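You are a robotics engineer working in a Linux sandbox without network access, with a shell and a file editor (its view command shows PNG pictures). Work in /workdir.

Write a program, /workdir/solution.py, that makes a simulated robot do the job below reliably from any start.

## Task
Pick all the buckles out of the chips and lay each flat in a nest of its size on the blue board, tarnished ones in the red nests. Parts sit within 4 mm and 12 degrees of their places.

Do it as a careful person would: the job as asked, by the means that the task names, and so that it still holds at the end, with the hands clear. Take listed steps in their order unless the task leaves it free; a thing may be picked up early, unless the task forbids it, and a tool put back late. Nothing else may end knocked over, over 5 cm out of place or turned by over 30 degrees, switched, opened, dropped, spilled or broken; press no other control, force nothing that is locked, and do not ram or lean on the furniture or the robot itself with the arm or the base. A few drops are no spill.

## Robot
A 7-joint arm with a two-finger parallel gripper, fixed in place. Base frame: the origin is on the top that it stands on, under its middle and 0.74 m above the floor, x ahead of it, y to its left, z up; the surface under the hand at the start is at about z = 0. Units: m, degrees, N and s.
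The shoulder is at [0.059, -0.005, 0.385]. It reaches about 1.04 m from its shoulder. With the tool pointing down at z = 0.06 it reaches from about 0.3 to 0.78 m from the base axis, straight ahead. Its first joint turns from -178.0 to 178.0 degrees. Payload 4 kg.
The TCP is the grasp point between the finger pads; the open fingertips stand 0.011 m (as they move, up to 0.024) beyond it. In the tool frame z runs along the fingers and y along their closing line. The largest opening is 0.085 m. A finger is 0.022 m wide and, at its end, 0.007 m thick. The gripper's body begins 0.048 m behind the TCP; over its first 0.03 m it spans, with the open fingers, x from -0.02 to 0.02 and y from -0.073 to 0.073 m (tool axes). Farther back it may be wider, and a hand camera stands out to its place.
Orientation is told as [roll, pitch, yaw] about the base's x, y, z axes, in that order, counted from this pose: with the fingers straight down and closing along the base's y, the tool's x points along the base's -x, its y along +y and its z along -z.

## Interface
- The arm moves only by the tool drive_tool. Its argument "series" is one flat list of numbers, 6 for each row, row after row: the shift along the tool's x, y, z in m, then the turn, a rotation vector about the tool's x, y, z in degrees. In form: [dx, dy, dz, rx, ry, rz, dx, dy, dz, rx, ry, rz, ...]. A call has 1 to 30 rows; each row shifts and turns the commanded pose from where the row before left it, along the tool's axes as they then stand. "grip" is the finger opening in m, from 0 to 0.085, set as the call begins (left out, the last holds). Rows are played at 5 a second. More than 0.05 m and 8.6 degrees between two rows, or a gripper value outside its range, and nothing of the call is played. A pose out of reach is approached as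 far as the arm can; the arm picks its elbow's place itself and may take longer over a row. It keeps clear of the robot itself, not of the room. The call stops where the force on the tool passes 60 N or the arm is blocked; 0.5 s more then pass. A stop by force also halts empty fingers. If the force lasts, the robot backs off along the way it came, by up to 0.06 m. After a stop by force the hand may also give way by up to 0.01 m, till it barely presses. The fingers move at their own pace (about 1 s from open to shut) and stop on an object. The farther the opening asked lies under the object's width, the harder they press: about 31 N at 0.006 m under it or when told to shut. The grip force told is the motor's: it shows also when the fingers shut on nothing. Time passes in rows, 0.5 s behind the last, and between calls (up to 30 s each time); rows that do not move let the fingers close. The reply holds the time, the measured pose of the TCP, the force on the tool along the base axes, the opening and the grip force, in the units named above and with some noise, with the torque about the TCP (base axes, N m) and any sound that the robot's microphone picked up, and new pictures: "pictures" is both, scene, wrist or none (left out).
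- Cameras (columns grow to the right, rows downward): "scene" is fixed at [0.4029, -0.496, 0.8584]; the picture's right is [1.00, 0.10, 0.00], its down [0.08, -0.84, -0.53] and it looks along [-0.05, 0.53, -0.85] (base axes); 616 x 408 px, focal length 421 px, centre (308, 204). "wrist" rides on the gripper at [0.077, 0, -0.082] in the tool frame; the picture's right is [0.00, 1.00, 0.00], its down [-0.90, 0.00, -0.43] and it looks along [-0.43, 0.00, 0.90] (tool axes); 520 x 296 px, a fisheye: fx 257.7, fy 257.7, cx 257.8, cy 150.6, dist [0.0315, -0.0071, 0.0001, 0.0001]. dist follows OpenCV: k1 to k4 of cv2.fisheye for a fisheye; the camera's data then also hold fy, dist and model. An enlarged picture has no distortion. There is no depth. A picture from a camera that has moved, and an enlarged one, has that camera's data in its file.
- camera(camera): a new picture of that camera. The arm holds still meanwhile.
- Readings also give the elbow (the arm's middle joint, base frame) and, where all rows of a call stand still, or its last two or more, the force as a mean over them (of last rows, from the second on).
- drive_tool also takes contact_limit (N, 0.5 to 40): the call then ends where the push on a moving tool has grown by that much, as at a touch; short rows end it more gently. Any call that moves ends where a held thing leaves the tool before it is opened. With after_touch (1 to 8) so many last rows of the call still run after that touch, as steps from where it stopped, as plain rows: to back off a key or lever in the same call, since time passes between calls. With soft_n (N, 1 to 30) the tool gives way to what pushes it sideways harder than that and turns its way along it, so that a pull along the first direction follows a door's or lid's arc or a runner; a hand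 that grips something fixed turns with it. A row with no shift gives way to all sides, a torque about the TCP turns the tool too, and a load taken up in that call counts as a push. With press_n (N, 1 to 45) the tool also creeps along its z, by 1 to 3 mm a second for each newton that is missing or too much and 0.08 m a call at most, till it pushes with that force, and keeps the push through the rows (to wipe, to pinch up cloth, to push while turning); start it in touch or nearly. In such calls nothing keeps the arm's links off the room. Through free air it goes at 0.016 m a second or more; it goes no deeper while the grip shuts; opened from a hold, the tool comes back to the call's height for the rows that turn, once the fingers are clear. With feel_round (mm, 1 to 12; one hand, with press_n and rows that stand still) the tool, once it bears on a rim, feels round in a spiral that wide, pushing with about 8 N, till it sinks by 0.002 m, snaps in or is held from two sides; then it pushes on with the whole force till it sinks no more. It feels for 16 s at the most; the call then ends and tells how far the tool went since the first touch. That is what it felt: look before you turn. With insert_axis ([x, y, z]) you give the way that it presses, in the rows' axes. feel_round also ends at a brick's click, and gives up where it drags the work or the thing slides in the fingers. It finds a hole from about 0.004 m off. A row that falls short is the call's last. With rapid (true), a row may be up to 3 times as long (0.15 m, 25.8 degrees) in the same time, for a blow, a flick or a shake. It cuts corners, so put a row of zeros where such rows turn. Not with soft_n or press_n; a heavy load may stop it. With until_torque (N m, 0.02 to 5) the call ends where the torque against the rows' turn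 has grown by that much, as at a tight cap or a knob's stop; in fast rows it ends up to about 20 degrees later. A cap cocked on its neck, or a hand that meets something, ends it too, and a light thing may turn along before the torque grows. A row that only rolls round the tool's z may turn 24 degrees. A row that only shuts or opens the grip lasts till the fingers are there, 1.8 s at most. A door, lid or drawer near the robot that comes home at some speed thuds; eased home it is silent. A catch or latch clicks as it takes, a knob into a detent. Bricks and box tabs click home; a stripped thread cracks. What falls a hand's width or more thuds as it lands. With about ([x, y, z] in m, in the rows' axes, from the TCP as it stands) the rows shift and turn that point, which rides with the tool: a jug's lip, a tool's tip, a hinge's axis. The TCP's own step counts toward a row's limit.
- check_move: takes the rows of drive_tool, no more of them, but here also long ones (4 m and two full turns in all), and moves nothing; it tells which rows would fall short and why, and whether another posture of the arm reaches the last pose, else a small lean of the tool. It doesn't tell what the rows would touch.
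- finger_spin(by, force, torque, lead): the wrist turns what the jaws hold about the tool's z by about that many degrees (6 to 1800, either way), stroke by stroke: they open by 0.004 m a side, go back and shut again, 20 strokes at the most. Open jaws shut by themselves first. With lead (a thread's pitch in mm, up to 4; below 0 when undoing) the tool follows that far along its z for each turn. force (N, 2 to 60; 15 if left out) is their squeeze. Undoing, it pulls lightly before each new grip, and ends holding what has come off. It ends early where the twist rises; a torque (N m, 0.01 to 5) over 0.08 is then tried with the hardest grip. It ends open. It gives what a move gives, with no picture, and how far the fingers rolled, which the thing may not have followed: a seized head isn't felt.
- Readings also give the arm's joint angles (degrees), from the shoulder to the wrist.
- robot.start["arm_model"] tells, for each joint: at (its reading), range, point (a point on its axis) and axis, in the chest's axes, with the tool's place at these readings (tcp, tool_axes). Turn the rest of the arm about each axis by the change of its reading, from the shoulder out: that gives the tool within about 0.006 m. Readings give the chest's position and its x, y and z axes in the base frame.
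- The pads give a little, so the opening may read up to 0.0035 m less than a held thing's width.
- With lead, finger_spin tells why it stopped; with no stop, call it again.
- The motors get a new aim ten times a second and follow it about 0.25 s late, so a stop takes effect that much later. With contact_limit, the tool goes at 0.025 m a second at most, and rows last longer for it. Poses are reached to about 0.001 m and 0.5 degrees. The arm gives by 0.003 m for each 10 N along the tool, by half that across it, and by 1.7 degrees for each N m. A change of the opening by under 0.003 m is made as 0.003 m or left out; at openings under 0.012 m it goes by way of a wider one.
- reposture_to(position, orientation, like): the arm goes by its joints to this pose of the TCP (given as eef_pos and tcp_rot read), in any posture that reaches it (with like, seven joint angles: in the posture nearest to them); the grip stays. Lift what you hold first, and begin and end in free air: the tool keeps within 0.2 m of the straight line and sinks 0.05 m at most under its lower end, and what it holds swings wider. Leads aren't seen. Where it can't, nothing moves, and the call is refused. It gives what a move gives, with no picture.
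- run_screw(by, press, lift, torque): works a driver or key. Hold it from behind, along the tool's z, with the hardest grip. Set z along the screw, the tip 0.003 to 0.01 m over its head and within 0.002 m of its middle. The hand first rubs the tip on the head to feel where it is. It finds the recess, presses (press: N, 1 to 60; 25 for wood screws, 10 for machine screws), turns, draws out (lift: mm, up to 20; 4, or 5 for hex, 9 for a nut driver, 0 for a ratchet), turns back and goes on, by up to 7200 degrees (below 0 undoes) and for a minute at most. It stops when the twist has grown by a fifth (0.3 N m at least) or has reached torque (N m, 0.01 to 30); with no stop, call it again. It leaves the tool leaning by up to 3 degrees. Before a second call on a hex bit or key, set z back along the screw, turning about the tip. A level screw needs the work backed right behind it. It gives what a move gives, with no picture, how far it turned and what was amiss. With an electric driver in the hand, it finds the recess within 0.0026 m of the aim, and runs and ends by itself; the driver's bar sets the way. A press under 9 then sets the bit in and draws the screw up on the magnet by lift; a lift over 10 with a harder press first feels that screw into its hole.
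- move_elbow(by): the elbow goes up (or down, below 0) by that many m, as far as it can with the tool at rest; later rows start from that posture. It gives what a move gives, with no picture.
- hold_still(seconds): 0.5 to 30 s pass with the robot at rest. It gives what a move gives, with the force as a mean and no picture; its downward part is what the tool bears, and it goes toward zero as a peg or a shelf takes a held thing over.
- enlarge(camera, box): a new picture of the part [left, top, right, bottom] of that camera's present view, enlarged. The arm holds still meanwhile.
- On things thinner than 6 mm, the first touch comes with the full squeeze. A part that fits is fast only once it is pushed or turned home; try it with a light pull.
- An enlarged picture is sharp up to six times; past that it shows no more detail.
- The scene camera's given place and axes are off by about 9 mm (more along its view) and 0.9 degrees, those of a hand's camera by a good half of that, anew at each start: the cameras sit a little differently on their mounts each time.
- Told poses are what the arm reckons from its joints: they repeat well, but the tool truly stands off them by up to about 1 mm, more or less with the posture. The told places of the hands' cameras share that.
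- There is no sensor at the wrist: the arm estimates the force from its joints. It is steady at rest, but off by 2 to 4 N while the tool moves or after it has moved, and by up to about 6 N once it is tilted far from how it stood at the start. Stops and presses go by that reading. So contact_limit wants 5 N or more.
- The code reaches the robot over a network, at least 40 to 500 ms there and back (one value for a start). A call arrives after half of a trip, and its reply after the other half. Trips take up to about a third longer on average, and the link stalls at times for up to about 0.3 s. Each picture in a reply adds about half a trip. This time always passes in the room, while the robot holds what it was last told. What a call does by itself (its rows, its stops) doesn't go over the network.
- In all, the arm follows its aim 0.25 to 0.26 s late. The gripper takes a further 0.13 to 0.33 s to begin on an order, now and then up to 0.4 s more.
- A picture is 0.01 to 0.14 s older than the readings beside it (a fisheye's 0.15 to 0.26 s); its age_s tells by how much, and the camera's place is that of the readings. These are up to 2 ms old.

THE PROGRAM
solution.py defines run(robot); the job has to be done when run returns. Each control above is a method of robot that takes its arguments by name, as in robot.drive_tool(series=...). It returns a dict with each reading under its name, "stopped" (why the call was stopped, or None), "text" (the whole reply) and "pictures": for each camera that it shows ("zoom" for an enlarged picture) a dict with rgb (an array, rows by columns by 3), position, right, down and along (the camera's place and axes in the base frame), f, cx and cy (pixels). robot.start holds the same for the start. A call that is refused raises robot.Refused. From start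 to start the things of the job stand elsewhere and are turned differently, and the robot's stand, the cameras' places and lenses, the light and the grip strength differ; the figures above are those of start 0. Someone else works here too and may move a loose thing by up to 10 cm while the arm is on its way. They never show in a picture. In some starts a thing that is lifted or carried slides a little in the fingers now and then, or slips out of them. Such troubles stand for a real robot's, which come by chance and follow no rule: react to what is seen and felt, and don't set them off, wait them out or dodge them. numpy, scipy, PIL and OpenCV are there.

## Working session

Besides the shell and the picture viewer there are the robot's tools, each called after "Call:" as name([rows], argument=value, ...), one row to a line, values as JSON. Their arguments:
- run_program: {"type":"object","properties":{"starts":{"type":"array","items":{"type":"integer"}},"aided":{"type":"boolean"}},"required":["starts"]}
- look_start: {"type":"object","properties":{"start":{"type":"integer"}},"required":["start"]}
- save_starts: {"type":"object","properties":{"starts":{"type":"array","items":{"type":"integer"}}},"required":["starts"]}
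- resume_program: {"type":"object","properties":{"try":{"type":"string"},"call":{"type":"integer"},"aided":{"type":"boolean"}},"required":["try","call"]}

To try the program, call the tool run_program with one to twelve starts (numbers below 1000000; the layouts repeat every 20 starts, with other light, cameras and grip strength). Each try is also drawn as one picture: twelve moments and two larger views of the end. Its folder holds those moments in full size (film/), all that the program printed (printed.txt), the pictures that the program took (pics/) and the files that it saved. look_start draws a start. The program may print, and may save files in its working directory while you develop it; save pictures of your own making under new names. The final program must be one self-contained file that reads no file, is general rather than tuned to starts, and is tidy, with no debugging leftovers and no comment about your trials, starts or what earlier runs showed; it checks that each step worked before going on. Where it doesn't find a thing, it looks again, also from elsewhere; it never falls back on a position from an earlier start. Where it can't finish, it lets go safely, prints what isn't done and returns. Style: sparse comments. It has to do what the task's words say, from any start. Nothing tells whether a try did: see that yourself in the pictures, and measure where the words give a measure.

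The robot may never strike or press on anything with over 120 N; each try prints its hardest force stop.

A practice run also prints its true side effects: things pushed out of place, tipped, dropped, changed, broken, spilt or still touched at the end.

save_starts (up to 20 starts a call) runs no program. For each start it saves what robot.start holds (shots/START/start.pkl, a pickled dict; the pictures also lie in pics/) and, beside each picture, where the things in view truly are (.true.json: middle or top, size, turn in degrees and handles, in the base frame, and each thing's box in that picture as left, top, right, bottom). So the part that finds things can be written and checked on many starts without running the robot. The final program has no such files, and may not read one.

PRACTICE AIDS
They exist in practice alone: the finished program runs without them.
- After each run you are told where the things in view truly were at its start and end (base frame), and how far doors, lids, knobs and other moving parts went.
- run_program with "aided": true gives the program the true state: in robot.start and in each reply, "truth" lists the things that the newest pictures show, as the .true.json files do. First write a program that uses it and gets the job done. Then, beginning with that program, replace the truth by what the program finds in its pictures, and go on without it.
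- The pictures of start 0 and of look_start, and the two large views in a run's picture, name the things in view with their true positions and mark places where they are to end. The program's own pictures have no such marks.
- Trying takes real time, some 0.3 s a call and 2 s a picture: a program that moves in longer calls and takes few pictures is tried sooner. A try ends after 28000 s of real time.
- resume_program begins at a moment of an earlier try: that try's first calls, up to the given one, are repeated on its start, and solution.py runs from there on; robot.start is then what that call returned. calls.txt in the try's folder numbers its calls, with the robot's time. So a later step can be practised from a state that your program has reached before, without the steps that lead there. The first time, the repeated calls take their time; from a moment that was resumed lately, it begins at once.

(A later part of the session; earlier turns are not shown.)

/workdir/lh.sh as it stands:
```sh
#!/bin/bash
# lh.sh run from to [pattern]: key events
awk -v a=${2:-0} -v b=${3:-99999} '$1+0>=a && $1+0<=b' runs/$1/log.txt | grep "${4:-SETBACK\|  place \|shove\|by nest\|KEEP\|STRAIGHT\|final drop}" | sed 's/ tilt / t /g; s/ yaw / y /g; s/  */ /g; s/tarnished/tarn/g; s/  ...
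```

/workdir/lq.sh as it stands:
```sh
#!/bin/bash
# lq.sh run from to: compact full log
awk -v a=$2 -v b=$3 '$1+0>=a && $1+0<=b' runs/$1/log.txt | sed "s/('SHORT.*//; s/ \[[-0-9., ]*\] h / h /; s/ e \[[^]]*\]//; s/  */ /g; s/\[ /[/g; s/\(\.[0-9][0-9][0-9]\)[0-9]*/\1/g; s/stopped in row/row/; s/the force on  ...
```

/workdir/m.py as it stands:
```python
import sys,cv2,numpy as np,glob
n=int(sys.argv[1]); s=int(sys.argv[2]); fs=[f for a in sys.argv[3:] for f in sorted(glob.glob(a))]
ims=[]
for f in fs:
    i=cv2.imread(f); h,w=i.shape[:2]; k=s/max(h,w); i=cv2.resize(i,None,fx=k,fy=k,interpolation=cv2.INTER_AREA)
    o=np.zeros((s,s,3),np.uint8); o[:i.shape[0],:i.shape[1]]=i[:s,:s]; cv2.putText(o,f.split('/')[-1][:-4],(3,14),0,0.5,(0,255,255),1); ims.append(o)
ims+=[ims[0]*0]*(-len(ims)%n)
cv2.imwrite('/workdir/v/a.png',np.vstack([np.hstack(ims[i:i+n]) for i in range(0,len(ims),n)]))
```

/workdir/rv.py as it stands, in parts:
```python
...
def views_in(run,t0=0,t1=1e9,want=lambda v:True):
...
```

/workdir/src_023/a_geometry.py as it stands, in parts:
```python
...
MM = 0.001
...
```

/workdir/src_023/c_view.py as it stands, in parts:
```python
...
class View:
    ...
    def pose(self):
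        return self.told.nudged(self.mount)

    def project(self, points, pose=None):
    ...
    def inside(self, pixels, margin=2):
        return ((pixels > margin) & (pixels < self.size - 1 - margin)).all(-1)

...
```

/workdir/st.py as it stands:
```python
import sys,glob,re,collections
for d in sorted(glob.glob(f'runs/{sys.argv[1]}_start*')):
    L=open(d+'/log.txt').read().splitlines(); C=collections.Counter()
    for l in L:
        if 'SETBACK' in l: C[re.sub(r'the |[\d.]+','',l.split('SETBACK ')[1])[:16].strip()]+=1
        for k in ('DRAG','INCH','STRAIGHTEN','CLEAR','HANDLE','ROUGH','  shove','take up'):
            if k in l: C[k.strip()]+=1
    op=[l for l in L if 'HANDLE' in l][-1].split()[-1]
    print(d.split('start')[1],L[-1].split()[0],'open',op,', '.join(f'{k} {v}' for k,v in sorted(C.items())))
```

Call:
run_program(starts=[200,209,217,201,208,210,202,203,206,204,205,215], aided=true)

```text
start 200: the simulator could not run this start; take another

start 209: the program ran to its end; ended at 5746 s after 4080 calls; force stops 0; side effects: none; picture: runs/023_start209/film.png
truly, at the start (base frame, m): small buckle middle [0.477, 0.04, 0.017], turned -172.0 degrees; small buckle middle [0.415, 0.091, 0.017], turned -99.0 degrees; tarnished buckle middle [0.538, -0.009, 0.015], turned -20.0 degrees; tarnished buckle middle [0.336, 0.009, 0.017], turned -163.0 degrees; small buckle middle [0.593, -0.076, 0.017], turned -91.0 degrees; small buckle middle [0.445, -0.11, 0.017], turned 112.0 degrees; small buckle middle [0.507, -0.067, 0.016], turned 70.0 degrees; small buckle middle [0.37, 0.064, 0.016], turned 44.0 degrees; medium buckle middle [0.339, -0.098, 0.022], turned 137.0 degrees; medium buckle middle [0.468,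 -0.209, 0.022], turned -101.0 degrees; medium buckle middle [0.432, -0.012, 0.022], turned -68.0 degrees; medium buckle middle [0.284, -0.039, 0.022], turned -159.0 degrees; large buckle middle [0.51, -0.173, 0.023], turned 31.0 degrees; large buckle middle [0.393, -0.056, 0.023], turned 34.0 degrees; large buckle middle [0.559, -0.132, 0.023], turned 49.0 degrees; large buckle middle [0.41, -0.16, 0.023], turned 33.0 degrees
truly, at the end (base frame, m): small buckle middle [0.122, 0.194, 0.02], turned -45.0 degrees; small buckle middle [0.224, 0.093, 0.02], turned -45.0 degrees; tarnished buckle middle [0.136, 0.107, 0.02], turned -45.0 degrees; tarnished buckle middle [0.188, 0.056, 0.02], turned -45.0 degrees; small buckle middle [0.071, 0.245, 0.02], turned -45.0 degrees; small buckle middle [0.173, 0.144, 0.02], turned -45.0 degrees; small buckle middle [0.216, -0.002, 0.002], turned 144.0 degrees; medium buckle middle [0.164, 0.236, 0.021], turned -46.0 degrees; medium buckle middle [0.112, 0.286, 0.021], turned -44.0 degrees; medium buckle middle [0.215, 0.185, 0.021], turned -45.0 degrees; large buckle middle [0.314, 0.183, 0.021], turned -45.0 degrees; large buckle middle [0.213, 0.285, 0.021], turned -45.0 degrees; large buckle middle [0.161, 0.336, 0.021], turned -46.0 degrees; leaflet middle [0.49, 0.264, 0.133], turned -45.0 degrees
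TIME LIMIT

start 217: the program ran to its end; ended at 2965 s after 1984 calls; force stops 1, the hardest at 64 N; side effects: none; picture: runs/023_start217/film.png
truly, at the start (base frame, m): small buckle middle [0.474, 0.038, 0.017], turned -170.0 degrees; small buckle middle [0.425, 0.083, 0.012], turned -100.0 degrees; tarnished buckle middle [0.528, -0.015, 0.014], turned -17.0 degrees; tarnished buckle middle [0.33, 0.012, 0.016], turned 170.0 degrees; small buckle middle [0.593, -0.076, 0.017], turned -91.0 degrees; small buckle middle [0.462, -0.123, 0.012], turned 91.0 degrees; small buckle middle [0.489, -0.057, 0.017], turned 61.0 degrees; small buckle middle [0.375, 0.051, 0.017], turned 39.0 degrees; medium buckle middle [0.339, -0.098, 0.022], turned 137.0 degrees; medium buckle middle [0.468, -0.209, 0.022], turned -101.0 degrees; medium buckle middle [0.432, -0.012, 0.022], turned -68.0 degrees; medium buckle middle [0.284, -0.039, 0.022], turned -159.0 degrees; large buckle middle [0.51, -0.173, 0.023], turned 31.0 degrees; large buckle middle [0.393, -0.056, 0.023], turned 34.0 degrees; large buckle middle [0.559, -0.132, 0.023], turned 49.0 degrees; large buckle middle [0.41, -0.16, 0.023], turned 33.0 degrees
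truly, at the end (base frame, m): small buckle middle [0.225, 0.093, 0.02], turned -45.0 degrees; small buckle middle [0.122, 0.194, 0.02], turned -45.0 degrees; tarnished buckle middle [0.136, 0.107, 0.02], turned -46.0 degrees; tarnished buckle middle [0.188, 0.056, 0.02], turned -45.0 degrees; small buckle middle [0.173, 0.144, 0.02], turned -45.0 degrees; small buckle middle [0.085, 0.157, 0.02], turned -45.0 degrees; small buckle middle [0.071, 0.245, 0.02], turned -45.0 degrees; medium buckle middle [0.163, 0.236, 0.021], turned -45.0 degrees; medium buckle middle [0.113, 0.287, 0.021], turned -45.0 degrees; medium buckle middle [0.214, 0.185, 0.021], turned -45.0 degrees; medium buckle middle [0.266, 0.133, 0.021], turned -45.0 degrees; large buckle middle [0.314, 0.183, 0.021], turned -45.0 degrees; large buckle middle [0.264, 0.234, 0.021], turned -45.0 degrees; large buckle middle [0.212, 0.285, 0.021], turned -45.0 degrees; large buckle middle [0.162, 0.335, 0.021], turned -45.0 degrees; leaflet middle [0.482, 0.255, 0.133], turned -43.0 degrees

start 201: the program ran to its end; ended at 2571 s after 1613 calls; force stops 0; side effects: none; picture: runs/023_start201/film.png
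truly, at the start (base frame, m): small buckle middle [0.549, 0.035, 0.017], turned -170.0 degrees; small buckle middle [0.488, 0.096, 0.017], turned -101.0 degrees; tarnished buckle middle [0.6, -0.012, 0.012], turned -22.0 degrees; tarnished buckle middle [0.388, 0.015, 0.016], turned -160.0 degrees; small buckle middle [0.664, -0.076, 0.017], turned -91.0 degrees; small buckle middle [0.524, -0.102, 0.016], turned 121.0 degrees; small buckle middle [0.587, -0.081, 0.012], turned 81.0 degrees; small buckle middle [0.447, 0.047, 0.016], turned 33.0 degrees; medium buckle middle [0.409, -0.098, 0.022], turned 137.0 degrees; medium buckle middle [0.539, -0.209, 0.022], turned -101.0 degrees; medium buckle middle [0.503, -0.012, 0.022], turned -68.0 degrees; medium buckle middle [0.355, -0.039, 0.022], turned -159.0 degrees; large buckle middle [0.581, -0.173, 0.023], turned 31.0 degrees; large buckle middle [0.464, -0.056, 0.023], turned 34.0 degrees; large buckle middle [0.63, -0.132, 0.023], turned 49.0 degrees; large buckle middle [0.48, -0.16, 0.023], turned 33.0 degrees
truly, at the end (base frame, m): small buckle middle [0.244, 0.144, 0.02], turned -45.0 degrees; small buckle middle [0.192, 0.195, 0.02], turned -45.0 degrees; tarnished buckle middle [0.258, 0.057, 0.02], turned -45.0 degrees; tarnished buckle middle [0.207, 0.107, 0.02], turned -46.0 degrees; small buckle middle [0.142, 0.245, 0.02], turned -45.0 degrees; small buckle middle [0.295, 0.093, 0.02], turned -45.0 degrees; small buckle middle [0.156, 0.157, 0.02], turned -46.0 degrees; small buckle middle [0.105, 0.209, 0.02], turned -45.0 degrees; medium buckle middle [0.234, 0.235, 0.021], turned -44.0 degrees; medium buckle middle [0.183, 0.287, 0.021], turned -45.0 degrees; medium buckle middle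 [0.285, 0.185, 0.021], turned -45.0 degrees; medium buckle middle [0.335, 0.133, 0.021], turned -45.0 degrees; large buckle middle [0.385, 0.184, 0.021], turned -45.0 degrees; large buckle middle [0.334, 0.233, 0.021], turned -45.0 degrees; large buckle middle [0.233, 0.335, 0.021], turned -45.0 degrees; large buckle middle [0.283, 0.284, 0.021], turned -45.0 degrees

start 208: the program ran to its end; ended at 1910 s after 1163 calls; force stops 0; side effects: none; picture: runs/023_start208/film.png
truly, at the start (base frame, m): small buckle middle [0.545, 0.038, 0.017], turned -170.0 degrees; small buckle middle [0.492, 0.085, 0.015], turned -113.0 degrees; tarnished buckle middle [0.611, -0.03, 0.017], turned -17.0 degrees; tarnished buckle middle [0.398, 0.017, 0.016], turned -157.0 degrees; small buckle middle [0.673, -0.088, 0.012], turned -92.0 degrees; small buckle middle [0.515, -0.11, 0.017], turned 112.0 degrees; small buckle middle [0.559, -0.065, 0.017], turned 60.0 degrees; small buckle middle [0.438, 0.044, 0.012], turned 72.0 degrees; medium buckle middle [0.413, -0.104, 0.022], turned 138.0 degrees; medium buckle middle [0.539, -0.209, 0.022], turned -101.0 degrees; medium buckle middle [0.503, -0.012, 0.022], turned -68.0 degrees; medium buckle middle [0.355, -0.039, 0.022], turned -159.0 degrees; large buckle middle [0.581, -0.173, 0.023], turned 31.0 degrees; large buckle middle [0.464, -0.056, 0.023], turned 34.0 degrees; large buckle middle [0.63, -0.132, 0.023], turned 49.0 degrees; large buckle middle [0.48, -0.16, 0.023], turned 32.0 degrees
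truly, at the end (base frame, m): small buckle middle [0.193, 0.194, 0.02], turned -44.0 degrees; small buckle middle [0.244, 0.144, 0.02], turned -45.0 degrees; tarnished buckle middle [0.208, 0.107, 0.02], turned -45.0 degrees; tarnished buckle middle [0.259, 0.056, 0.02], turned -45.0 degrees; small buckle middle [0.105, 0.208, 0.02], turned -45.0 degrees; small buckle middle [0.295, 0.092, 0.02], turned -45.0 degrees; small buckle middle [0.142, 0.246, 0.02], turned -45.0 degrees; small buckle middle [0.156, 0.157, 0.02], turned -45.0 degrees; medium buckle middle [0.285, 0.185, 0.021], turned -46.0 degrees; medium buckle middle [0.183, 0.287, 0.021], turned -45.0 degrees; medium buckle middle [0.235, 0.236, 0.021], turned -44.0 degrees; medium buckle middle [0.335, 0.134, 0.021], turned -46.0 degrees; large buckle middle [0.385, 0.183, 0.021], turned -45.0 degrees; large buckle middle [0.335, 0.234, 0.021], turned -45.0 degrees; large buckle middle [0.233, 0.335, 0.021], turned -45.0 degrees; large buckle middle [0.283, 0.285, 0.021], turned -45.0 degrees

start 210: the program ran to its end; ended at 1838 s after 1184 calls; force stops 0; side effects: none; picture: runs/023_start210/film.png
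truly, at the start (base frame, m): small buckle middle [0.545, 0.038, 0.017], turned -170.0 degrees; small buckle middle [0.489, 0.096, 0.017], turned -95.0 degrees; tarnished buckle middle [0.605, -0.019, 0.017], turned -31.0 degrees; tarnished buckle middle [0.406, 0.008, 0.017], turned -151.0 degrees; small buckle middle [0.682, -0.089, 0.012], turned -90.0 degrees; small buckle middle [0.532, -0.122, 0.013], turned 111.0 degrees; small buckle middle [0.573, -0.083, 0.013], turned 76.0 degrees; small buckle middle [0.444, 0.059, 0.017], turned 32.0 degrees; medium buckle middle [0.415, -0.102, 0.022], turned 129.0 degrees; medium buckle middle [0.539, -0.209, 0.022], turned -101.0 degrees; medium buckle middle [0.503, -0.011, 0.022], turned -67.0 degrees; medium buckle middle [0.355, -0.039, 0.022], turned -159.0 degrees; large buckle middle [0.581, -0.173, 0.023], turned 31.0 degrees; large buckle middle [0.464, -0.056, 0.023], turned 34.0 degrees; large buckle middle [0.63, -0.132, 0.023], turned 49.0 degrees; large buckle middle [0.48, -0.16, 0.023], turned 33.0 degrees
truly, at the end (base frame, m): small buckle middle [0.244, 0.144, 0.02], turned -45.0 degrees; small buckle middle [0.193, 0.195, 0.02], turned -45.0 degrees; tarnished buckle middle [0.207, 0.107, 0.02], turned -45.0 degrees; tarnished buckle middle [0.259, 0.056, 0.02], turned -45.0 degrees; small buckle middle [0.105, 0.209, 0.02], turned -45.0 degrees; small buckle middle [0.295, 0.093, 0.02], turned -45.0 degrees; small buckle middle [0.156, 0.158, 0.02], turned -45.0 degrees; small buckle middle [0.142, 0.245, 0.02], turned -45.0 degrees; medium buckle middle [0.285, 0.184, 0.021], turned -45.0 degrees; medium buckle middle [0.183, 0.286, 0.021], turned -46.0 degrees; medium buckle middle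 [0.234, 0.236, 0.021], turned -45.0 degrees; medium buckle middle [0.336, 0.134, 0.021], turned -44.0 degrees; large buckle middle [0.385, 0.182, 0.021], turned -45.0 degrees; large buckle middle [0.284, 0.285, 0.021], turned -45.0 degrees; large buckle middle [0.233, 0.336, 0.021], turned -45.0 degrees; large buckle middle [0.334, 0.234, 0.021], turned -45.0 degrees

start 202: the program ran to its end; ended at 1685 s after 1243 calls; force stops 0; side effects: none; picture: runs/023_start202/film.png
truly, at the start (base frame, m): small buckle middle [0.441, 0.145, 0.017], turned -168.0 degrees; small buckle middle [0.382, 0.202, 0.017], turned -101.0 degrees; tarnished buckle middle [0.5, 0.079, 0.017], turned -23.0 degrees; tarnished buckle middle [0.309, 0.115, 0.013], turned -169.0 degrees; small buckle middle [0.551, 0.034, 0.017], turned -83.0 degrees; small buckle middle [0.409, -0.004, 0.017], turned 112.0 degrees; small buckle middle [0.456, 0.044, 0.017], turned 69.0 degrees; small buckle middle [0.336, 0.163, 0.017], turned 43.0 degrees; medium buckle middle [0.303, 0.008, 0.022], turned 137.0 degrees; medium buckle middle [0.433, -0.103, 0.022], turned -101.0 degrees; medium buckle middle [0.404, 0.09, 0.022], turned -70.0 degrees; medium buckle middle [0.249, 0.067, 0.022], turned -159.0 degrees; large buckle middle [0.475, -0.067, 0.023], turned 31.0 degrees; large buckle middle [0.358, 0.05, 0.023], turned 34.0 degrees; large buckle middle [0.524, -0.026, 0.023], turned 49.0 degrees; large buckle middle [0.374, -0.054, 0.023], turned 32.0 degrees
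truly, at the end (base frame, m): small buckle middle [0.138, 0.25, 0.02], turned -45.0 degrees; small buckle middle [0.051, 0.263, 0.02], turned -45.0 degrees; tarnished buckle middle [0.152, 0.161, 0.02], turned -45.0 degrees; tarnished buckle middle [0.101, 0.213, 0.02], turned -45.0 degrees; small buckle middle [0.189, 0.199, 0.02], turned -45.0 degrees; small buckle middle [0.087, 0.3, 0.02], turned -45.0 degrees; small buckle middle [0.036, 0.352, 0.02], turned -45.0 degrees; small buckle middle [0.0, 0.315, 0.02], turned -45.0 degrees; medium buckle middle [0.23, 0.24, 0.021], turned -45.0 degrees; medium buckle middle [0.128, 0.342, 0.021], turned -46.0 degrees; medium buckle middle [0.178, 0.291, 0.021], turned -46.0 degrees; medium buckle middle [0.077, 0.393, 0.021], turned -45.0 degrees; large buckle middle [0.28, 0.289, 0.021], turned -45.0 degrees; large buckle middle [0.228, 0.34, 0.021], turned -45.0 degrees; large buckle middle [0.126, 0.443, 0.021], turned -45.0 degrees; large buckle middle [0.178, 0.392, 0.021], turned -45.0 degrees

start 203: the program ran to its end; ended at 2082 s after 1397 calls; force stops 0; side effects: none; picture: runs/023_start203/film.png
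truly, at the start (base frame, m): small buckle middle [0.419, 0.37, 0.014], turned -133.0 degrees; small buckle middle [0.327, 0.363, 0.017], turned -56.0 degrees; tarnished buckle middle [0.498, 0.367, 0.017], turned 27.0 degrees; tarnished buckle middle [0.311, 0.234, 0.014], turned -107.0 degrees; small buckle middle [0.568, 0.363, 0.017], turned -49.0 degrees; small buckle middle [0.492, 0.237, 0.017], turned 157.0 degrees; small buckle middle [0.492, 0.308, 0.017], turned 117.0 degrees; small buckle middle [0.332, 0.304, 0.017], turned 81.0 degrees; medium buckle middle [0.409, 0.17, 0.022], turned -178.0 degrees; medium buckle middle [0.579, 0.183, 0.022], turned -56.0 degrees; medium buckle middle [0.414, 0.297, 0.022], turned -23.0 degrees; medium buckle middle [0.329, 0.176, 0.022], turned -109.0 degrees; large buckle middle [0.583, 0.239, 0.023], turned 76.0 degrees; large buckle middle [0.418, 0.239, 0.023], turned 79.0 degrees; large buckle middle [0.589, 0.302, 0.023], turned 94.0 degrees; large buckle middle [0.503, 0.177, 0.023], turned 77.0 degrees
truly, at the end (base frame, m): tarnished buckle middle [0.193, 0.172, 0.02], turned 0.0 degrees; tarnished buckle middle [0.121, 0.171, 0.02], turned 0.0 degrees; small buckle middle [0.121, 0.225, 0.02], turned 0.0 degrees; small buckle middle [0.193, 0.224, 0.02], turned 0.0 degrees; medium buckle middle [0.192, 0.282, 0.021], turned 0.0 degrees; medium buckle middle [0.121, 0.282, 0.021], turned 0.0 degrees; large buckle middle [0.049, 0.351, 0.021], turned 0.0 degrees; large buckle middle [0.193, 0.352, 0.021], turned 0.0 degrees; large buckle middle [0.122, 0.352, 0.021], turned 0.0 degrees; leaflet middle [0.258, 0.527, 0.133], turned 0.0 degrees

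start 206: the program ran to its end; ended at 2958 s after 2068 calls; force stops 0; side effects: something was spilt; picture: runs/023_start206/film.png
truly, at the start (base frame, m): small buckle middle [0.409, 0.362, 0.017], turned -125.0 degrees; small buckle middle [0.327, 0.363, 0.017], turned -56.0 degrees; tarnished buckle middle [0.472, 0.36, 0.006], turned 17.0 degrees; tarnished buckle middle [0.321, 0.24, 0.016], turned -121.0 degrees; small buckle middle [0.587, 0.366, 0.013], turned -50.0 degrees; small buckle middle [0.482, 0.239, 0.015], turned 148.0 degrees; small buckle middle [0.506, 0.301, 0.016], turned 101.0 degrees; small buckle middle [0.334, 0.304, 0.017], turned 88.0 degrees; medium buckle middle [0.409, 0.17, 0.022], turned -178.0 degrees; medium buckle middle [0.579, 0.183, 0.022], turned -56.0 degrees; medium buckle middle [0.414, 0.297, 0.022], turned -23.0 degrees; medium buckle middle [0.328, 0.173, 0.022], turned -114.0 degrees; large buckle middle [0.583, 0.239, 0.023], turned 76.0 degrees; large buckle middle [0.418, 0.239, 0.023], turned 79.0 degrees; large buckle middle [0.589, 0.302, 0.023], turned 94.0 degrees; large buckle middle [0.503, 0.177, 0.023], turned 77.0 degrees
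truly, at the end (base frame, m): small buckle middle [-0.022, 0.225, 0.02], turned -1.0 degrees; tarnished buckle middle [0.121, 0.172, 0.02], turned 0.0 degrees; tarnished buckle middle [0.194, 0.173, 0.02], turned 0.0 degrees; small buckle middle [0.607, 0.368, 0.018], turned -149.0 degrees; small buckle middle [0.121, 0.224, 0.02], turned -1.0 degrees; small buckle middle [0.05, 0.224, 0.02], turned 0.0 degrees; small buckle middle [0.194, 0.225, 0.02], turned 0.0 degrees; medium buckle middle [0.193, 0.281, 0.021], turned 1.0 degrees; medium buckle middle [0.049, 0.282, 0.021], turned 0.0 degrees; medium buckle middle [0.121, 0.282, 0.021], turned -1.0 degrees; medium buckle middle [-0.023, 0.282, 0.021], turned 0.0 degrees; large buckle middle [0.049, 0.351, 0.021], turned 0.0 degrees; large buckle middle [0.193, 0.352, 0.021], turned 0.0 degrees; large buckle middle [-0.023, 0.352, 0.021], turned 0.0 degrees; large buckle middle [0.122, 0.352, 0.021], turned 0.0 degrees; leaflet middle [0.254, 0.522, 0.133], turned 2.0 degrees
Not done: no buckle is seated in these nests: small

start 204: the program ran to its end; ended at 2088 s after 1437 calls; force stops 0; side effects: none; picture: runs/023_start204/film.png
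truly, at the start (base frame, m): small buckle middle [0.476, 0.111, 0.017], turned -168.0 degrees; small buckle middle [0.414, 0.164, 0.017], turned -101.0 degrees; tarnished buckle middle [0.526, 0.057, 0.013], turned -48.0 degrees; tarnished buckle middle [0.332, 0.071, 0.017], turned -161.0 degrees; small buckle middle [0.593, -0.005, 0.017], turned -91.0 degrees; small buckle middle [0.466, -0.052, 0.012], turned 109.0 degrees; small buckle middle [0.498, -0.011, 0.013], turned 62.0 degrees; small buckle middle [0.363, 0.113, 0.012], turned 31.0 degrees; medium buckle middle [0.339, -0.027, 0.022], turned 137.0 degrees; medium buckle middle [0.468, -0.143, 0.022], turned -96.0 degrees; medium buckle middle [0.432, 0.059, 0.022], turned -68.0 degrees; medium buckle middle [0.284, 0.032, 0.022], turned -159.0 degrees; large buckle middle [0.507, -0.103, 0.023], turned 36.0 degrees; large buckle middle [0.393, 0.015, 0.023], turned 34.0 degrees; large buckle middle [0.559, -0.061, 0.023], turned 49.0 degrees; large buckle middle [0.41, -0.089, 0.023], turned 33.0 degrees
truly, at the end (base frame, m): small buckle middle [0.034, 0.28, 0.02], turned -45.0 degrees; small buckle middle [0.123, 0.266, 0.02], turned -45.0 degrees; tarnished buckle middle [0.136, 0.177, 0.02], turned -46.0 degrees; tarnished buckle middle [0.187, 0.127, 0.02], turned -45.0 degrees; small buckle middle [0.072, 0.317, 0.02], turned -45.0 degrees; small buckle middle [0.224, 0.164, 0.02], turned -45.0 degrees; small buckle middle [0.085, 0.227, 0.02], turned -45.0 degrees; small buckle middle [0.173, 0.214, 0.02], turned -45.0 degrees; medium buckle middle [0.214, 0.255, 0.021], turned -45.0 degrees; medium buckle middle [0.111, 0.357, 0.021], turned -45.0 degrees; medium buckle middle [0.163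, 0.306, 0.021], turned -45.0 degrees; medium buckle middle [0.265, 0.204, 0.021], turned -45.0 degrees; large buckle middle [0.315, 0.254, 0.021], turned -45.0 degrees; large buckle middle [0.263, 0.305, 0.021], turned -45.0 degrees; large buckle middle [0.162, 0.407, 0.021], turned -45.0 degrees; large buckle middle [0.213, 0.356, 0.021], turned -44.0 degrees

start 205: the program ran to its end; ended at 2255 s after 1324 calls; force stops 0; side effects: none; picture: runs/023_start205/film.png
truly, at the start (base frame, m): small buckle middle [0.479, 0.106, 0.017], turned -171.0 degrees; small buckle middle [0.417, 0.167, 0.017], turned -101.0 degrees; tarnished buckle middle [0.551, 0.035, 0.012], turned -14.0 degrees; tarnished buckle middle [0.342, 0.092, 0.013], turned -162.0 degrees; small buckle middle [0.593, -0.005, 0.017], turned -91.0 degrees; small buckle middle [0.451, -0.034, 0.017], turned 117.0 degrees; small buckle middle [0.494, 0.006, 0.017], turned 68.0 degrees; small buckle middle [0.376, 0.127, 0.017], turned 40.0 degrees; medium buckle middle [0.339, -0.027, 0.022], turned 137.0 degrees; medium buckle middle [0.468, -0.138, 0.022], turned -101.0 degrees; medium buckle middle [0.432, 0.059, 0.022], turned -68.0 degrees; medium buckle middle [0.284, 0.032, 0.022], turned -159.0 degrees; large buckle middle [0.51, -0.102, 0.023], turned 31.0 degrees; large buckle middle [0.393, 0.015, 0.023], turned 34.0 degrees; large buckle middle [0.559, -0.061, 0.023], turned 49.0 degrees; large buckle middle [0.41, -0.089, 0.023], turned 33.0 degrees
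truly, at the end (base frame, m): small buckle middle [0.224, 0.164, 0.02], turned -45.0 degrees; small buckle middle [0.174, 0.214, 0.02], turned -45.0 degrees; tarnished buckle middle [0.187, 0.127, 0.02], turned -45.0 degrees; tarnished buckle middle [0.344, 0.093, 0.012], turned -158.0 degrees; small buckle middle [0.122, 0.265, 0.02], turned -45.0 degrees; small buckle middle [0.071, 0.316, 0.02], turned -44.0 degrees; small buckle middle [0.085, 0.228, 0.02], turned -46.0 degrees; medium buckle middle [0.265, 0.205, 0.021], turned -45.0 degrees; medium buckle middle [0.112, 0.358, 0.021], turned -46.0 degrees; medium buckle middle [0.163, 0.306, 0.021], turned -45.0 degrees; medium buckle middle [0.214, 0.256, 0.021], turned -45.0 degrees; large buckle middle [0.314, 0.255, 0.021], turned -45.0 degrees; large buckle middle [0.264, 0.305, 0.021], turned -45.0 degrees; large buckle middle [0.213, 0.356, 0.021], turned -45.0 degrees; large buckle middle [0.161, 0.406, 0.021], turned -45.0 degrees; leaflet middle [0.49, 0.335, 0.133], turned -45.0 degrees
Not done: no buckle is seated in these nests: tarnished

start 215: the program ran to its end; ended at 1774 s after 1278 calls; force stops 0; side effects: none; picture: runs/023_start215/film.png
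truly, at the start (base frame, m): small buckle middle [0.412, -0.209, 0.017], turned 145.0 degrees; small buckle middle [0.413, -0.127, 0.017], turned -146.0 degrees; tarnished buckle middle [0.41, -0.298, 0.017], turned -68.0 degrees; tarnished buckle middle [0.294, -0.131, 0.017], turned 168.0 degrees; small buckle middle [0.416, -0.373, 0.017], turned -136.0 degrees; small buckle middle [0.286, -0.292, 0.017], turned 67.0 degrees; small buckle middle [0.343, -0.312, 0.012], turned 31.0 degrees; small buckle middle [0.361, -0.128, 0.017], turned 0.0 degrees; medium buckle middle [0.22, -0.209, 0.022], turned 92.0 degrees; medium buckle middle [0.233, -0.379, 0.022], turned -146.0 degrees; medium buckle middle [0.347, -0.214, 0.022], turned -113.0 degrees; medium buckle middle [0.223, -0.128, 0.022], turned 156.0 degrees; large buckle middle [0.288, -0.383, 0.023], turned -14.0 degrees; large buckle middle [0.288, -0.218, 0.023], turned -11.0 degrees; large buckle middle [0.352, -0.389, 0.023], turned 4.0 degrees; large buckle middle [0.227, -0.303, 0.023], turned -13.0 degrees
truly, at the end (base frame, m): small buckle middle [0.274, 0.079, 0.02], turned -90.0 degrees; small buckle middle [0.274, 0.222, 0.02], turned -90.0 degrees; tarnished buckle middle [0.222, 0.008, 0.02], turned -90.0 degrees; tarnished buckle middle [0.222, 0.078, 0.02], turned -90.0 degrees; small buckle middle [0.222, 0.151, 0.02], turned -90.0 degrees; small buckle middle [0.222, 0.224, 0.02], turned -90.0 degrees; small buckle middle [0.273, 0.007, 0.02], turned -90.0 degrees; small buckle middle [0.274, 0.151, 0.02], turned -90.0 degrees; medium buckle middle [0.332, 0.151, 0.021], turned -90.0 degrees; medium buckle middle [0.331, 0.223, 0.021], turned -90.0 degrees; medium buckle middle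 [0.332, 0.079, 0.021], turned -90.0 degrees; medium buckle middle [0.333, 0.007, 0.021], turned -90.0 degrees; large buckle middle [0.401, 0.15, 0.021], turned -90.0 degrees; large buckle middle [0.401, 0.007, 0.021], turned -90.0 degrees; large buckle middle [0.401, 0.079, 0.021], turned -90.0 degrees; large buckle middle [0.402, 0.223, 0.021], turned -90.0 degrees
```

```bash
cd /workdir && python3 st.py 023; grep -h SOUND runs/023_*/log.txt | cut -c1-150 | head -5; W=170 ./lh.sh 023_start205 0 9999 'tarn.*34[0-9]\|survey\|<tarn' | head -30
```

```text
201 2349 open 1 CLEAR 2, HANDLE 57, ROUGH 3, STRAIGHTEN 3, arm fell short 1, fingers missed 5, stopped in row : 5
202 1903 open 1 CLEAR 2, HANDLE 43, take up 1
203 1857 open 1 HANDLE 51, STRAIGHTEN 3, fingers missed 1, shove 9
204 2240 open 1 CLEAR 2, DRAG 1, HANDLE 52, ROUGH 1, STRAIGHTEN 2, buckle has to be 1, fingers missed 5, stopped in row : 3, take up 1
205 2050 open 2 CLEAR 7, HANDLE 37, STRAIGHTEN 2
206 3194 open 1 CLEAR 5, DRAG 1, HANDLE 60, INCH 2, ROUGH 7, STRAIGHTEN 2, buckle has moved 1, buckle has slipp 1, buckle has to be 1, fingers missed 10, shove 2, stopped in row : 4, take up 1
208 1799 open 1 CLEAR 2, HANDLE 42, ROUGH 2, STRAIGHTEN 3, fingers missed 2, take up 1
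209 5000 open 1 CLEAR 28, DRAG 51, HANDLE 141, INCH 1, STRAIGHTEN 8, buckle has to be 51, fingers missed 1, shove 3, stopped in row : 3, take up 17
210 1554 open 1 HANDLE 45, ROUGH 2, STRAIGHTEN 3, fingers missed 5
215 1857 open 1 CLEAR 2, DRAG 1, HANDLE 47, ROUGH 4, STRAIGHTEN 2, buckle has to be 1, fingers missed 4, take up 1
217 2963 open 1 DRAG 1, HANDLE 72, INCH 1, ROUGH 10, STRAIGHTEN 1, buckle has moved 1, buckle has slipp 1, buckle has to be 1, fingers missed 13, shove 7, stopped in row : 5
 920 SOUND ['heard: thud']
2118 SOUND ['heard: thud']
 118 survey 17 
 <tarn [552 34 13.2] y -13.3 t 24.9 s 0.32 c 0.16 b 0.07> 
1279 HANDLE <tarn [552 34 13.2] y -13.3 t 24.9 s 0.32 c 0.16 b 0.07> open 2
1289 seen <tarn [551.4 33.8 12] y -13.2 t 25.6 s 0.66 c 0.02 b 0.10> 0.66 | true tarn [551 34 12] y -14.0 t 26
1300 again <tarn [551.3 33.9 12] y -13.1 t 25.6 s 0.54 b 0.10>
1325 held <tarn [537.5 18.3 49.2] y -55.9 t 88.0 s 0.65 b 0.08> was 0.09 change [1.4 0.6 -0.2] [-1.3 0.1 0.9] | true tarn [537 18 51] y -40.0 t 88
1349 HANDLE <tarn [271.1 -204.3 2] y 180.0 t 0.0 s 0.66 c 0.02 b 0.10> open 2
1353 seen <tarn [273 -203.9 2.3] y -179.3 t 1.5 s 0.63 b 0.10> 0.63 | true tarn [273 -203 2] y -180.0 t 0
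1362 examined <tarn [273.2 -203.9 1.9] y -179.4 t 0.3 s 0.65 b 0.10> things 0 clean True
1366 again <tarn [273.5 -203.7 2.4] y -179.3 t 0.8 s 0.66 b 0.11>
1388 held <tarn [187.8 125 32.8] y -44.5 t 1.2 s 0.82 b 0.09> was -0.18 change [0.2 -1.1 1] [0.5 1 0.2] | true tarn [187 125 32] y -45.0 t 0
1397 HANDLE <tarn [188.4 126.2 20] y -44.8 t 0.0 s 0.65 b 0.10> open 2
1424 seen <tarn [188 126.6 20.3] y -44.9 t 0.1 s 0.86 b 0.10> guessed 0.86 | true tarn [187 127 20] y -45.0 t 0
1510 survey 3 
1586 survey 3 
1719 survey 3 
1863 survey 3 
1968 survey 3 
```

```bash
cd /workdir && awk '$1+0>=1424 || $1 ~ /</' runs/023_start205/log.txt | grep -v "    at \|option" | tail -n +18 | cut -c1-140 | head -60; cat > t53.py <<'E'
from rv import *
import sys
run=sys.argv[1]; p=np.array([float(x) for x in sys.argv[2].split(',')])*MM; t0,t1=int(sys.argv[3]),int(sys.argv[4]); half=float(sys.argv[5]) if len(sys.argv)>5 else 0.04
ims=[]
for r,v in views_in(run,t0,t1):
    px=v.project(p[None])[0]
    if not v.inside(px,20): continue
    h=v.f*half/np.linalg.norm(p-v.pose.p)
    im=cv2.warpAffine(np.clip(v.rgb,0,255).astype(np.uint8),np.array([[150/h,0,150-px[0]*150/h],[0,150/h,150-px[1]*150/h]]),(300,300),flags=cv2.INTER_CUBIC)[...,::-1].copy()
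    cv2.putText(im,f'{v.name} t{v.t}',(2,12),0,0.45,(0,255,255),1); ims.append(im)
ims=ims[:: max(1,len(ims)//12+(len(ims)%12>0))][:12]
while len(ims)%4: ims.append(ims[0]*0)
cv2.imwrite('v/a.png',np.vstack([np.hstack(ims[i:i+4]) for i in range(0,len(ims),4)]))
E
python3 t53.py 023_start205 344,93,12 0 9999
```

```text
1424   seen <tarnished [188.  126.6  20.3] yaw -44.9 tilt 0.1 s 0.86 c 0.00 b 0.10> guessed 0.86 | true tarn [187. 127.  20.] yaw -45.0 tilt
1424   by nest [108. -94.] [-0.2  0.1 -0. ] -0.1 0.1 | TRUE [-1.5 -0.5  0. ] yaw -0 tilt 0 z [0.018, 0.022]
1510 survey 3 
   <small [386.8 109.6  18.5] yaw -137.9 tilt 15.7 s 0.35 c 0.20 b -0.01> 
   <medium [357.9  -9.9  15. ] yaw -43.9 tilt 5.4 s 0.25 c 0.18 b -0.00> 
   <small [346.3  91.   15.8] yaw -153.6 tilt 28.1 s 0.23 c 0.16 b 0.05>
1580   STRAYS [<stray [ 318. -121.    4.] 12x9 chip True>]
1586 survey 3 
   <small [386.8 109.6  18.5] yaw -137.9 tilt 15.7 s 0.35 c 0.20 b -0.01> 
   <medium [357.9  -9.9  15. ] yaw -43.9 tilt 5.4 s 0.25 c 0.18 b -0.00> 
   <small [346.3  91.   15.8] yaw -153.6 tilt 28.1 s 0.23 c 0.16 b 0.05>
1586 CLEAR <stray [ 318. -121.    4.] 12x9 chip True>
1601     elbow 0.132 to 0.005 [ 62  33 -19 100   9  64 166] 1865.9 None
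1615   STRAYS [<stray [ 270. -188.    4.] 44x19 chip False>, <stray [ 254. -188.    4.] 12x8 chip True>]
1647 CLEAR <stray [ 270. -188.    4.] 44x19 chip False>
1653 CLEAR <stray [ 254. -188.    4.] 12x8 chip True>
1705     elbow 0.105 to 0.007 [-68  22 -28 125 -22  43 118] 1960.6 None
1719 survey 3 
   <small [386.8 109.6  18.5] yaw -137.9 tilt 15.7 s 0.35 c 0.20 b -0.01> 
   <medium [357.9  -9.9  15. ] yaw -43.9 tilt 5.4 s 0.25 c 0.18 b -0.00> 
   <small [346.3  91.   15.8] yaw -153.6 tilt 28.1 s 0.23 c 0.16 b 0.05>
1743   STRAYS [<stray [172. 108.  20.] 37x4 chip False>]
1760   STRAYS [<stray [ 221. -182.    4.] 26x12 chip False>, <stray [ 226. -153.    4.] 68x56 chip False>, <stray [ 205. -114.    4.] 24x23 
1792 CLEAR <stray [172. 108.  20.] 37x4 chip False>
1798 CLEAR <stray [ 221. -182.    4.] 26x12 chip False>
1803 CLEAR <stray [ 226. -153.    4.] 68x56 chip False>
1807 CLEAR <stray [ 205. -114.    4.] 24x23 chip True>
1863 survey 3 
   <small [386.8 109.6  18.5] yaw -137.9 tilt 15.7 s 0.35 c 0.20 b -0.01> 
   <medium [357.9  -9.9  15. ] yaw -43.9 tilt 5.4 s 0.25 c 0.18 b -0.00> 
   <small [346.3  91.   15.8] yaw -153.6 tilt 28.1 s 0.23 c 0.16 b 0.05>
1968 survey 3 
   <small [386.8 109.6  18.5] yaw -137.9 tilt 15.7 s 0.35 c 0.20 b -0.01> 
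   <medium [357.9  -9.9  15. ] yaw -43.9 tilt 5.4 s 0.25 c 0.18 b -0.00> 
   <small [346.3  91.   15.8] yaw -153.6 tilt 28.1 s 0.23 c 0.16 b 0.05>
1989     elbow 0.026 to 0.005 [  9  15 -36 133  16  41  42] 2191.0 None
1995     elbow 0.026 to 0.005 [ 41  21 -24 122  12  50  94] 2197.6 None
```

View /workdir/v/a.png

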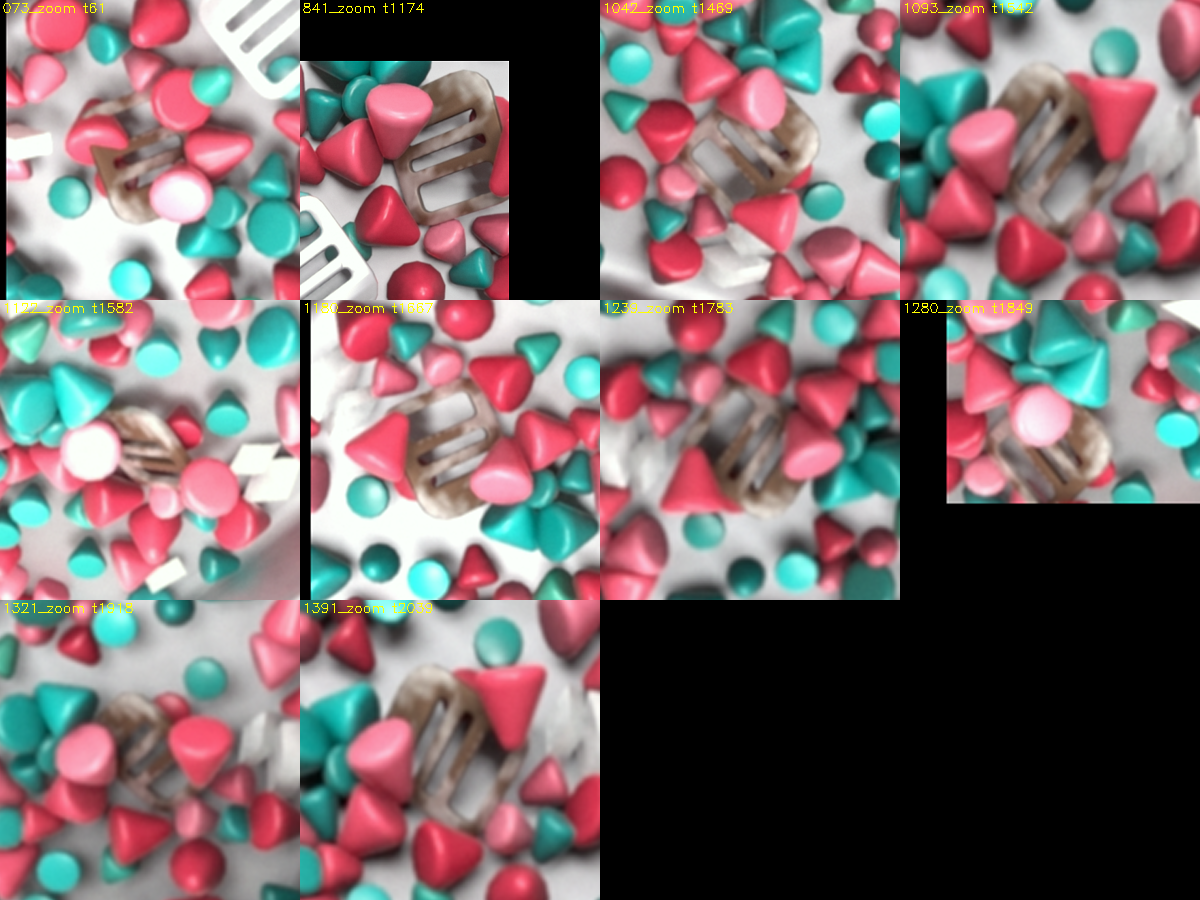

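```bash
cd /workdir && W=150 ./lh.sh 023_start209 0 9999 'SETBACK\|DRAG\|take up\|SOUND' | head -24; W=150 ./lh.sh 023_start209 1500 9999 'HANDLE\|CLEAR' | awk 'NR%8==0' | head -20
```

```text
 865 SETBACK the fingers missed
1034 take up <stray [255 -188 4] 12x10 chip True> width 1.5 0.8 high 0.4
1058 take up <stray [257 -192 4] 11x10 chip True> width 1.5 0.4 high 1.0
1073 take up <stray [258 -189 4] 12x10 chip True> width 11.1 0.1 high -0.1
1138 take up <stray [408 -347 4] 11x10 chip True> width 2.1 1.8 high -0.1
1156 take up <stray [409 -345 4] 11x10 chip True> width 6.0 1.0 high 1.0
1171 take up <stray [410 -347 4] 11x10 chip True> width 8.4 0.0 high 0.5
1467 take up <stray [260 -200 4] 10x10 chip True> width 11.1 0.5 high -0.2
1489 take up <stray [257 -203 4] 10x7 chip True> width 2.1 0.1 high -1.2
1509 take up <stray [256 -204 4] 10x10 chip True> width 2.7 0.0 high -0.2
1543 take up <stray [262 -207 4] 11x10 chip True> width 2.7 0.7 high -0.7
1565 take up <stray [281 -271 4] 11x9 chip True> width 10.5 0.0 high -0.2
1580 take up <stray [280 -270 4] 11x10 chip True> width 2.1 1.8 high -0.5
1634 take up <stray [256 -178 4] 11x10 chip True> width 2.7 0.4 high 0.8
1656 take up <stray [255 -178 4] 11x10 chip True> width 2.4 1.3 high 0.1
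1680 take up <stray [254 -180 4] 12x9 chip True> width 5.7 1.0 high -0.8
1798 SETBACK row 12: the held thing left the tool; the commanded pose is now the measured one
1918 SETBACK row 2: the held thing left the tool; the commanded pose is now the measured one
2007 take up <stray [257 -178 4] 12x11 chip True> width 6.0 2.3 high -0.4
2024 take up <stray [297 -185 4] 13x11 chip True> width 6.0 3.4 high -1.4
2118 SOUND ['heard: thud']
2118 SETBACK row 5: the held thing left the tool; the commanded pose is now the measured one
2172 DRAG [218 4 2] [28 28 0] lean 45.0
2180 SETBACK the buckle has to be shifted first
1635 CLEAR <stray [256 -178 4] 11x10 chip True>
1982 CLEAR <stray [262 -207 4] 11x10 chip True>
2242 HANDLE <small [51.7 226.5 26] y -45.0 t 0.0 s 0.85> open 2
2422 HANDLE <small [218.5 2.3 2] y 144.2 t 180.0 s 0.43 c 0.02> open 1
2677 HANDLE <small [238.5 21.3 2] y 143.8 t 180.0 s 0.42 c 0.02> open 1
2922 HANDLE <small [239.2 21.4 2] y 143.9 t 180.0 s 0.43 c 0.02> open 1
3160 HANDLE <small [215.6 -1.7 -1] y -35.9 t 7.7 s 0.89> open 1
3386 HANDLE <small [215.6 -1.8 -1.2] y -35.9 t 7.4 s 0.89> open 1
3590 HANDLE <small [216.7 1.8 -4.2] y -36.6 t 7.0 s 0.86> open 1
3829 HANDLE <small [225.7 8.5 2] y 143.9 t 180.0 s 0.43 c 0.02> open 1
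4095 HANDLE <tarn [191.1 62 2.6] y -47.3 t 54.3 s 0.22 b 0.10> open 1
4348 HANDLE <small [215.3 -1.4 -0.1] y -35.8 t 5.1 s 0.90> open 1
4609 HANDLE <small [233 15.4 2] y 143.5 t 180.0 s 0.43 c 0.02> open 1
4884 HANDLE <small [224.9 7.5 2] y 143.6 t 180.0 s 0.47 c 0.02> open 1
```

```bash
cd /workdir && W=170 ./lh.sh 023_start209 2110 2480 'SETBACK\|DRAG\|seen\|examined\|option' | head -20; W=130 ./lq.sh 023_start209 2170 2181; python3 t53.py 023_start209 216,-2,2 2120 2400 0.08; python3 m.py 1 900 runs/023_start209/film/$(ls runs/023_start209/film | tail -1) >/dev/null; cp v/a.png v/b.png;  python3 t53.py 023_start209 216,-2,2 2120 2300 0.08
```

```text
2118 SETBACK row 5: the held thing left the tool; the commanded pose is now the measured one
2144 seen <small [218.2 4.2 1.5] y -33.4 t 4.3 s 0.91> 0.91 | true smal [219 3 2] y 147.0 t 180
2166 examined <small [218.2 4.2 2.1] y -168.5 t 176.1 s 0.18 c 0.02> things 0 clean True
2172 DRAG [218 4 2] [28 28 0] lean 45.0
2180 SETBACK the buckle has to be shifted first
2183 seen <small [222.8 10.5 4.6] y -32.6 t 15.4 s 0.09> 0.09 | true smal [217 0 2] y 144.0 t 180
2188 seen <small [252 6.8 0.5] y 73.2 t 81.9 s -0.10 c 0.26> -0.1 
2192 seen <small [267.8 -275.6 2.4] y 89.7 t 0.5 s 0.89> 0.89 | true smal [269 -276 2] y 90.0 t 0
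2194 examined <small [267.9 -275.6 2.8] y 89.5 t 0.3 s 0.85> things 0 clean True
2245 seen <small [52.5 227.1 26.3] y -44.9 t 0.9 s 0.88> guessed 0.87 | true smal [53 227 26] y -45.0 t 0
2267 seen <small [44.7 219.4 25.6] y -44.4 t 17.2 s 0.81 b -0.05> guessed 0.8 | true smal [45 220 25] y -45.0 t 17
2284 seen <small [38.2 214 24.4] y -46.0 t 13.3 s 0.77 b -0.10> guessed 0.75 | true smal [39 214 24] y -46.0 t 13
2297 seen <small [33.1 208.1 20.3] y -44.5 t 0.8 s 0.78 b -0.11> guessed 0.78 | true smal [34 208 20] y -45.0 t 0
2349 seen <small [215.8 -0.1 1.8] y -35.8 t 1.4 s 0.90> 0.9 | true smal [217 0 2] y 144.0 t 180
2372 examined <small [216 -0.2 2.6] y 158.9 t 179.6 s 0.44 c 0.02> things 0 clean True
2381 DRAG [216 -0 2] [28 28 0] lean 45.0
2388 SETBACK the buckle has to be shifted first
2391 seen <small [215.8 -0.3 2.1] y -35.7 t 0.2 s 0.91> 0.91 | true smal [217 0 2] y 144.0 t 180
2410 examined <small [215.9 -0.2 2.2] y -10.5 t 179.6 s 0.43 c 0.02> things 0 clean True
2416 DRAG [216 -0 2] [28 28 0] lean 45.0
2171 at [0.218 0.013 0.061] h 34 F [1.2, -2.9, 2.5] w 0.0 22.9 
2172 elbow 0.121 to 0.016 [72 64 21 135 12 22 -158] 2338.9 None
2172 DRAG [218. 4. 2.] [28. 28. 0.] lean 45.0
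2173 at [0.217 0.014 0.046] h 34 F [2.2, -3.7, 3.0] w 0.0 22.9 
2176 at [0.217 0.013 0.027] h 34 F [0.2, -1.9, 5.9] w 0.0 18.5 
2176 at [0.217 0.013 0.027] h 34 F [0.9, -1.1, 11.0] w 0.0 18.5 
2179 at [0.245 0.041 0.024] h 35 F [0.1, -3.2, 4.7] w 0.0 22.8 
2180 at [0.246 0.041 0.061] h 35 F [0.8, -2.2, 0.4] w 0.0 22.7 
2180 SETBACK the buckle has to be shifted first
2180 HANDLE <small [240.5 26.2 2. ] yaw 146.7 tilt 180.0 s 0.18 c 0.02 b -0.02> open 2
2181 at [0.254 0.077 0.090] h 39 F [-0.2, -3.0, 1.7] w 0.085 0.1 
```

View /workdir/v/a.png

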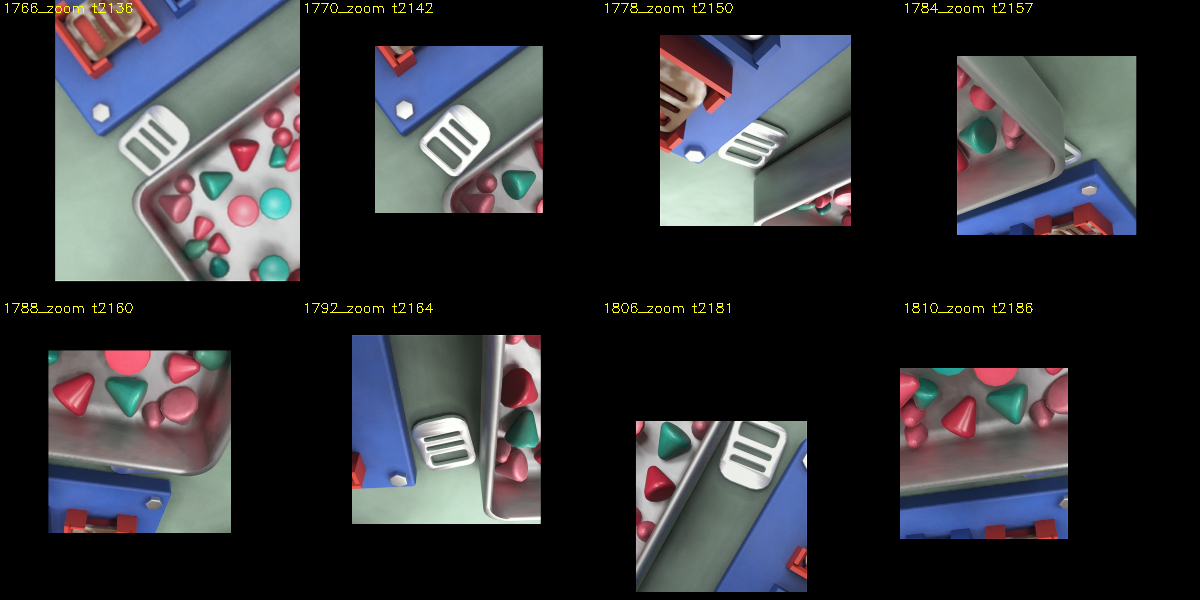

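```bash
cd /workdir && W=150 ./lh.sh 023_start206 0 9999 'SETBACK\|DRAG\|take up\|SOUND\|STRAY\|INCH' | head -40; cat runs/023_start206/printed.txt | tail -5 | cut -c1-300; ls runs/023_start206/film
```

```text
 406 SETBACK row 4: the held thing left the tool; the commanded pose is now the measured one
 920 SOUND ['heard: thud']
 920 SETBACK row 12: the held thing left the tool; the commanded pose is now the measured one
1300 SETBACK the buckle has slipped out
1341 SETBACK the fingers missed
1506 SETBACK the fingers missed
1535 SETBACK the fingers missed
1742 SETBACK the buckle has moved
1783 SETBACK the fingers missed
1869 SETBACK the fingers missed
1895 SETBACK the fingers missed
1932 SETBACK the fingers missed
2041 SETBACK row 4: the held thing left the tool; the commanded pose is now the measured one
2056 INCH
2077 SETBACK row 3: the held thing left the tool; the commanded pose is now the measured one
2094 INCH
2099 DRAG [122 171 24] [39 -10 0] lean 45.0
2108 SETBACK the buckle has to be shifted first
2218 STRAYS [<stray [630 -107 4] 16x10 chip True>]
2239 STRAYS [<stray [629 -107 4] 16x9 chip True>]
2245 STRAYS [<stray [630 -108 4] 15x9 chip True>]
2261 take up <stray [629 -107 4] 16x9 chip True> width 2.6 2.0 high 0.3
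2450 SETBACK the fingers missed
2540 SETBACK the fingers missed
2568 SETBACK the fingers missed
2771 STRAYS [<stray [-69 217 4] 50x6 chip False>]
3096 STRAYS [<stray [-71 145 4] 14x4 chip True>]
3165 STRAYS [<stray [194 146 20] 36x2 chip False>]
Not done: no buckle is seated in these nests: small
00_0s.png
01_73s.png
02_155s.png
03_297s.png
04_565s.png
05_782s.png
06_968s.png
07_1328s.png
08_1818s.png
09_2241s.png
10_2617s.png
11_2958s.png
```

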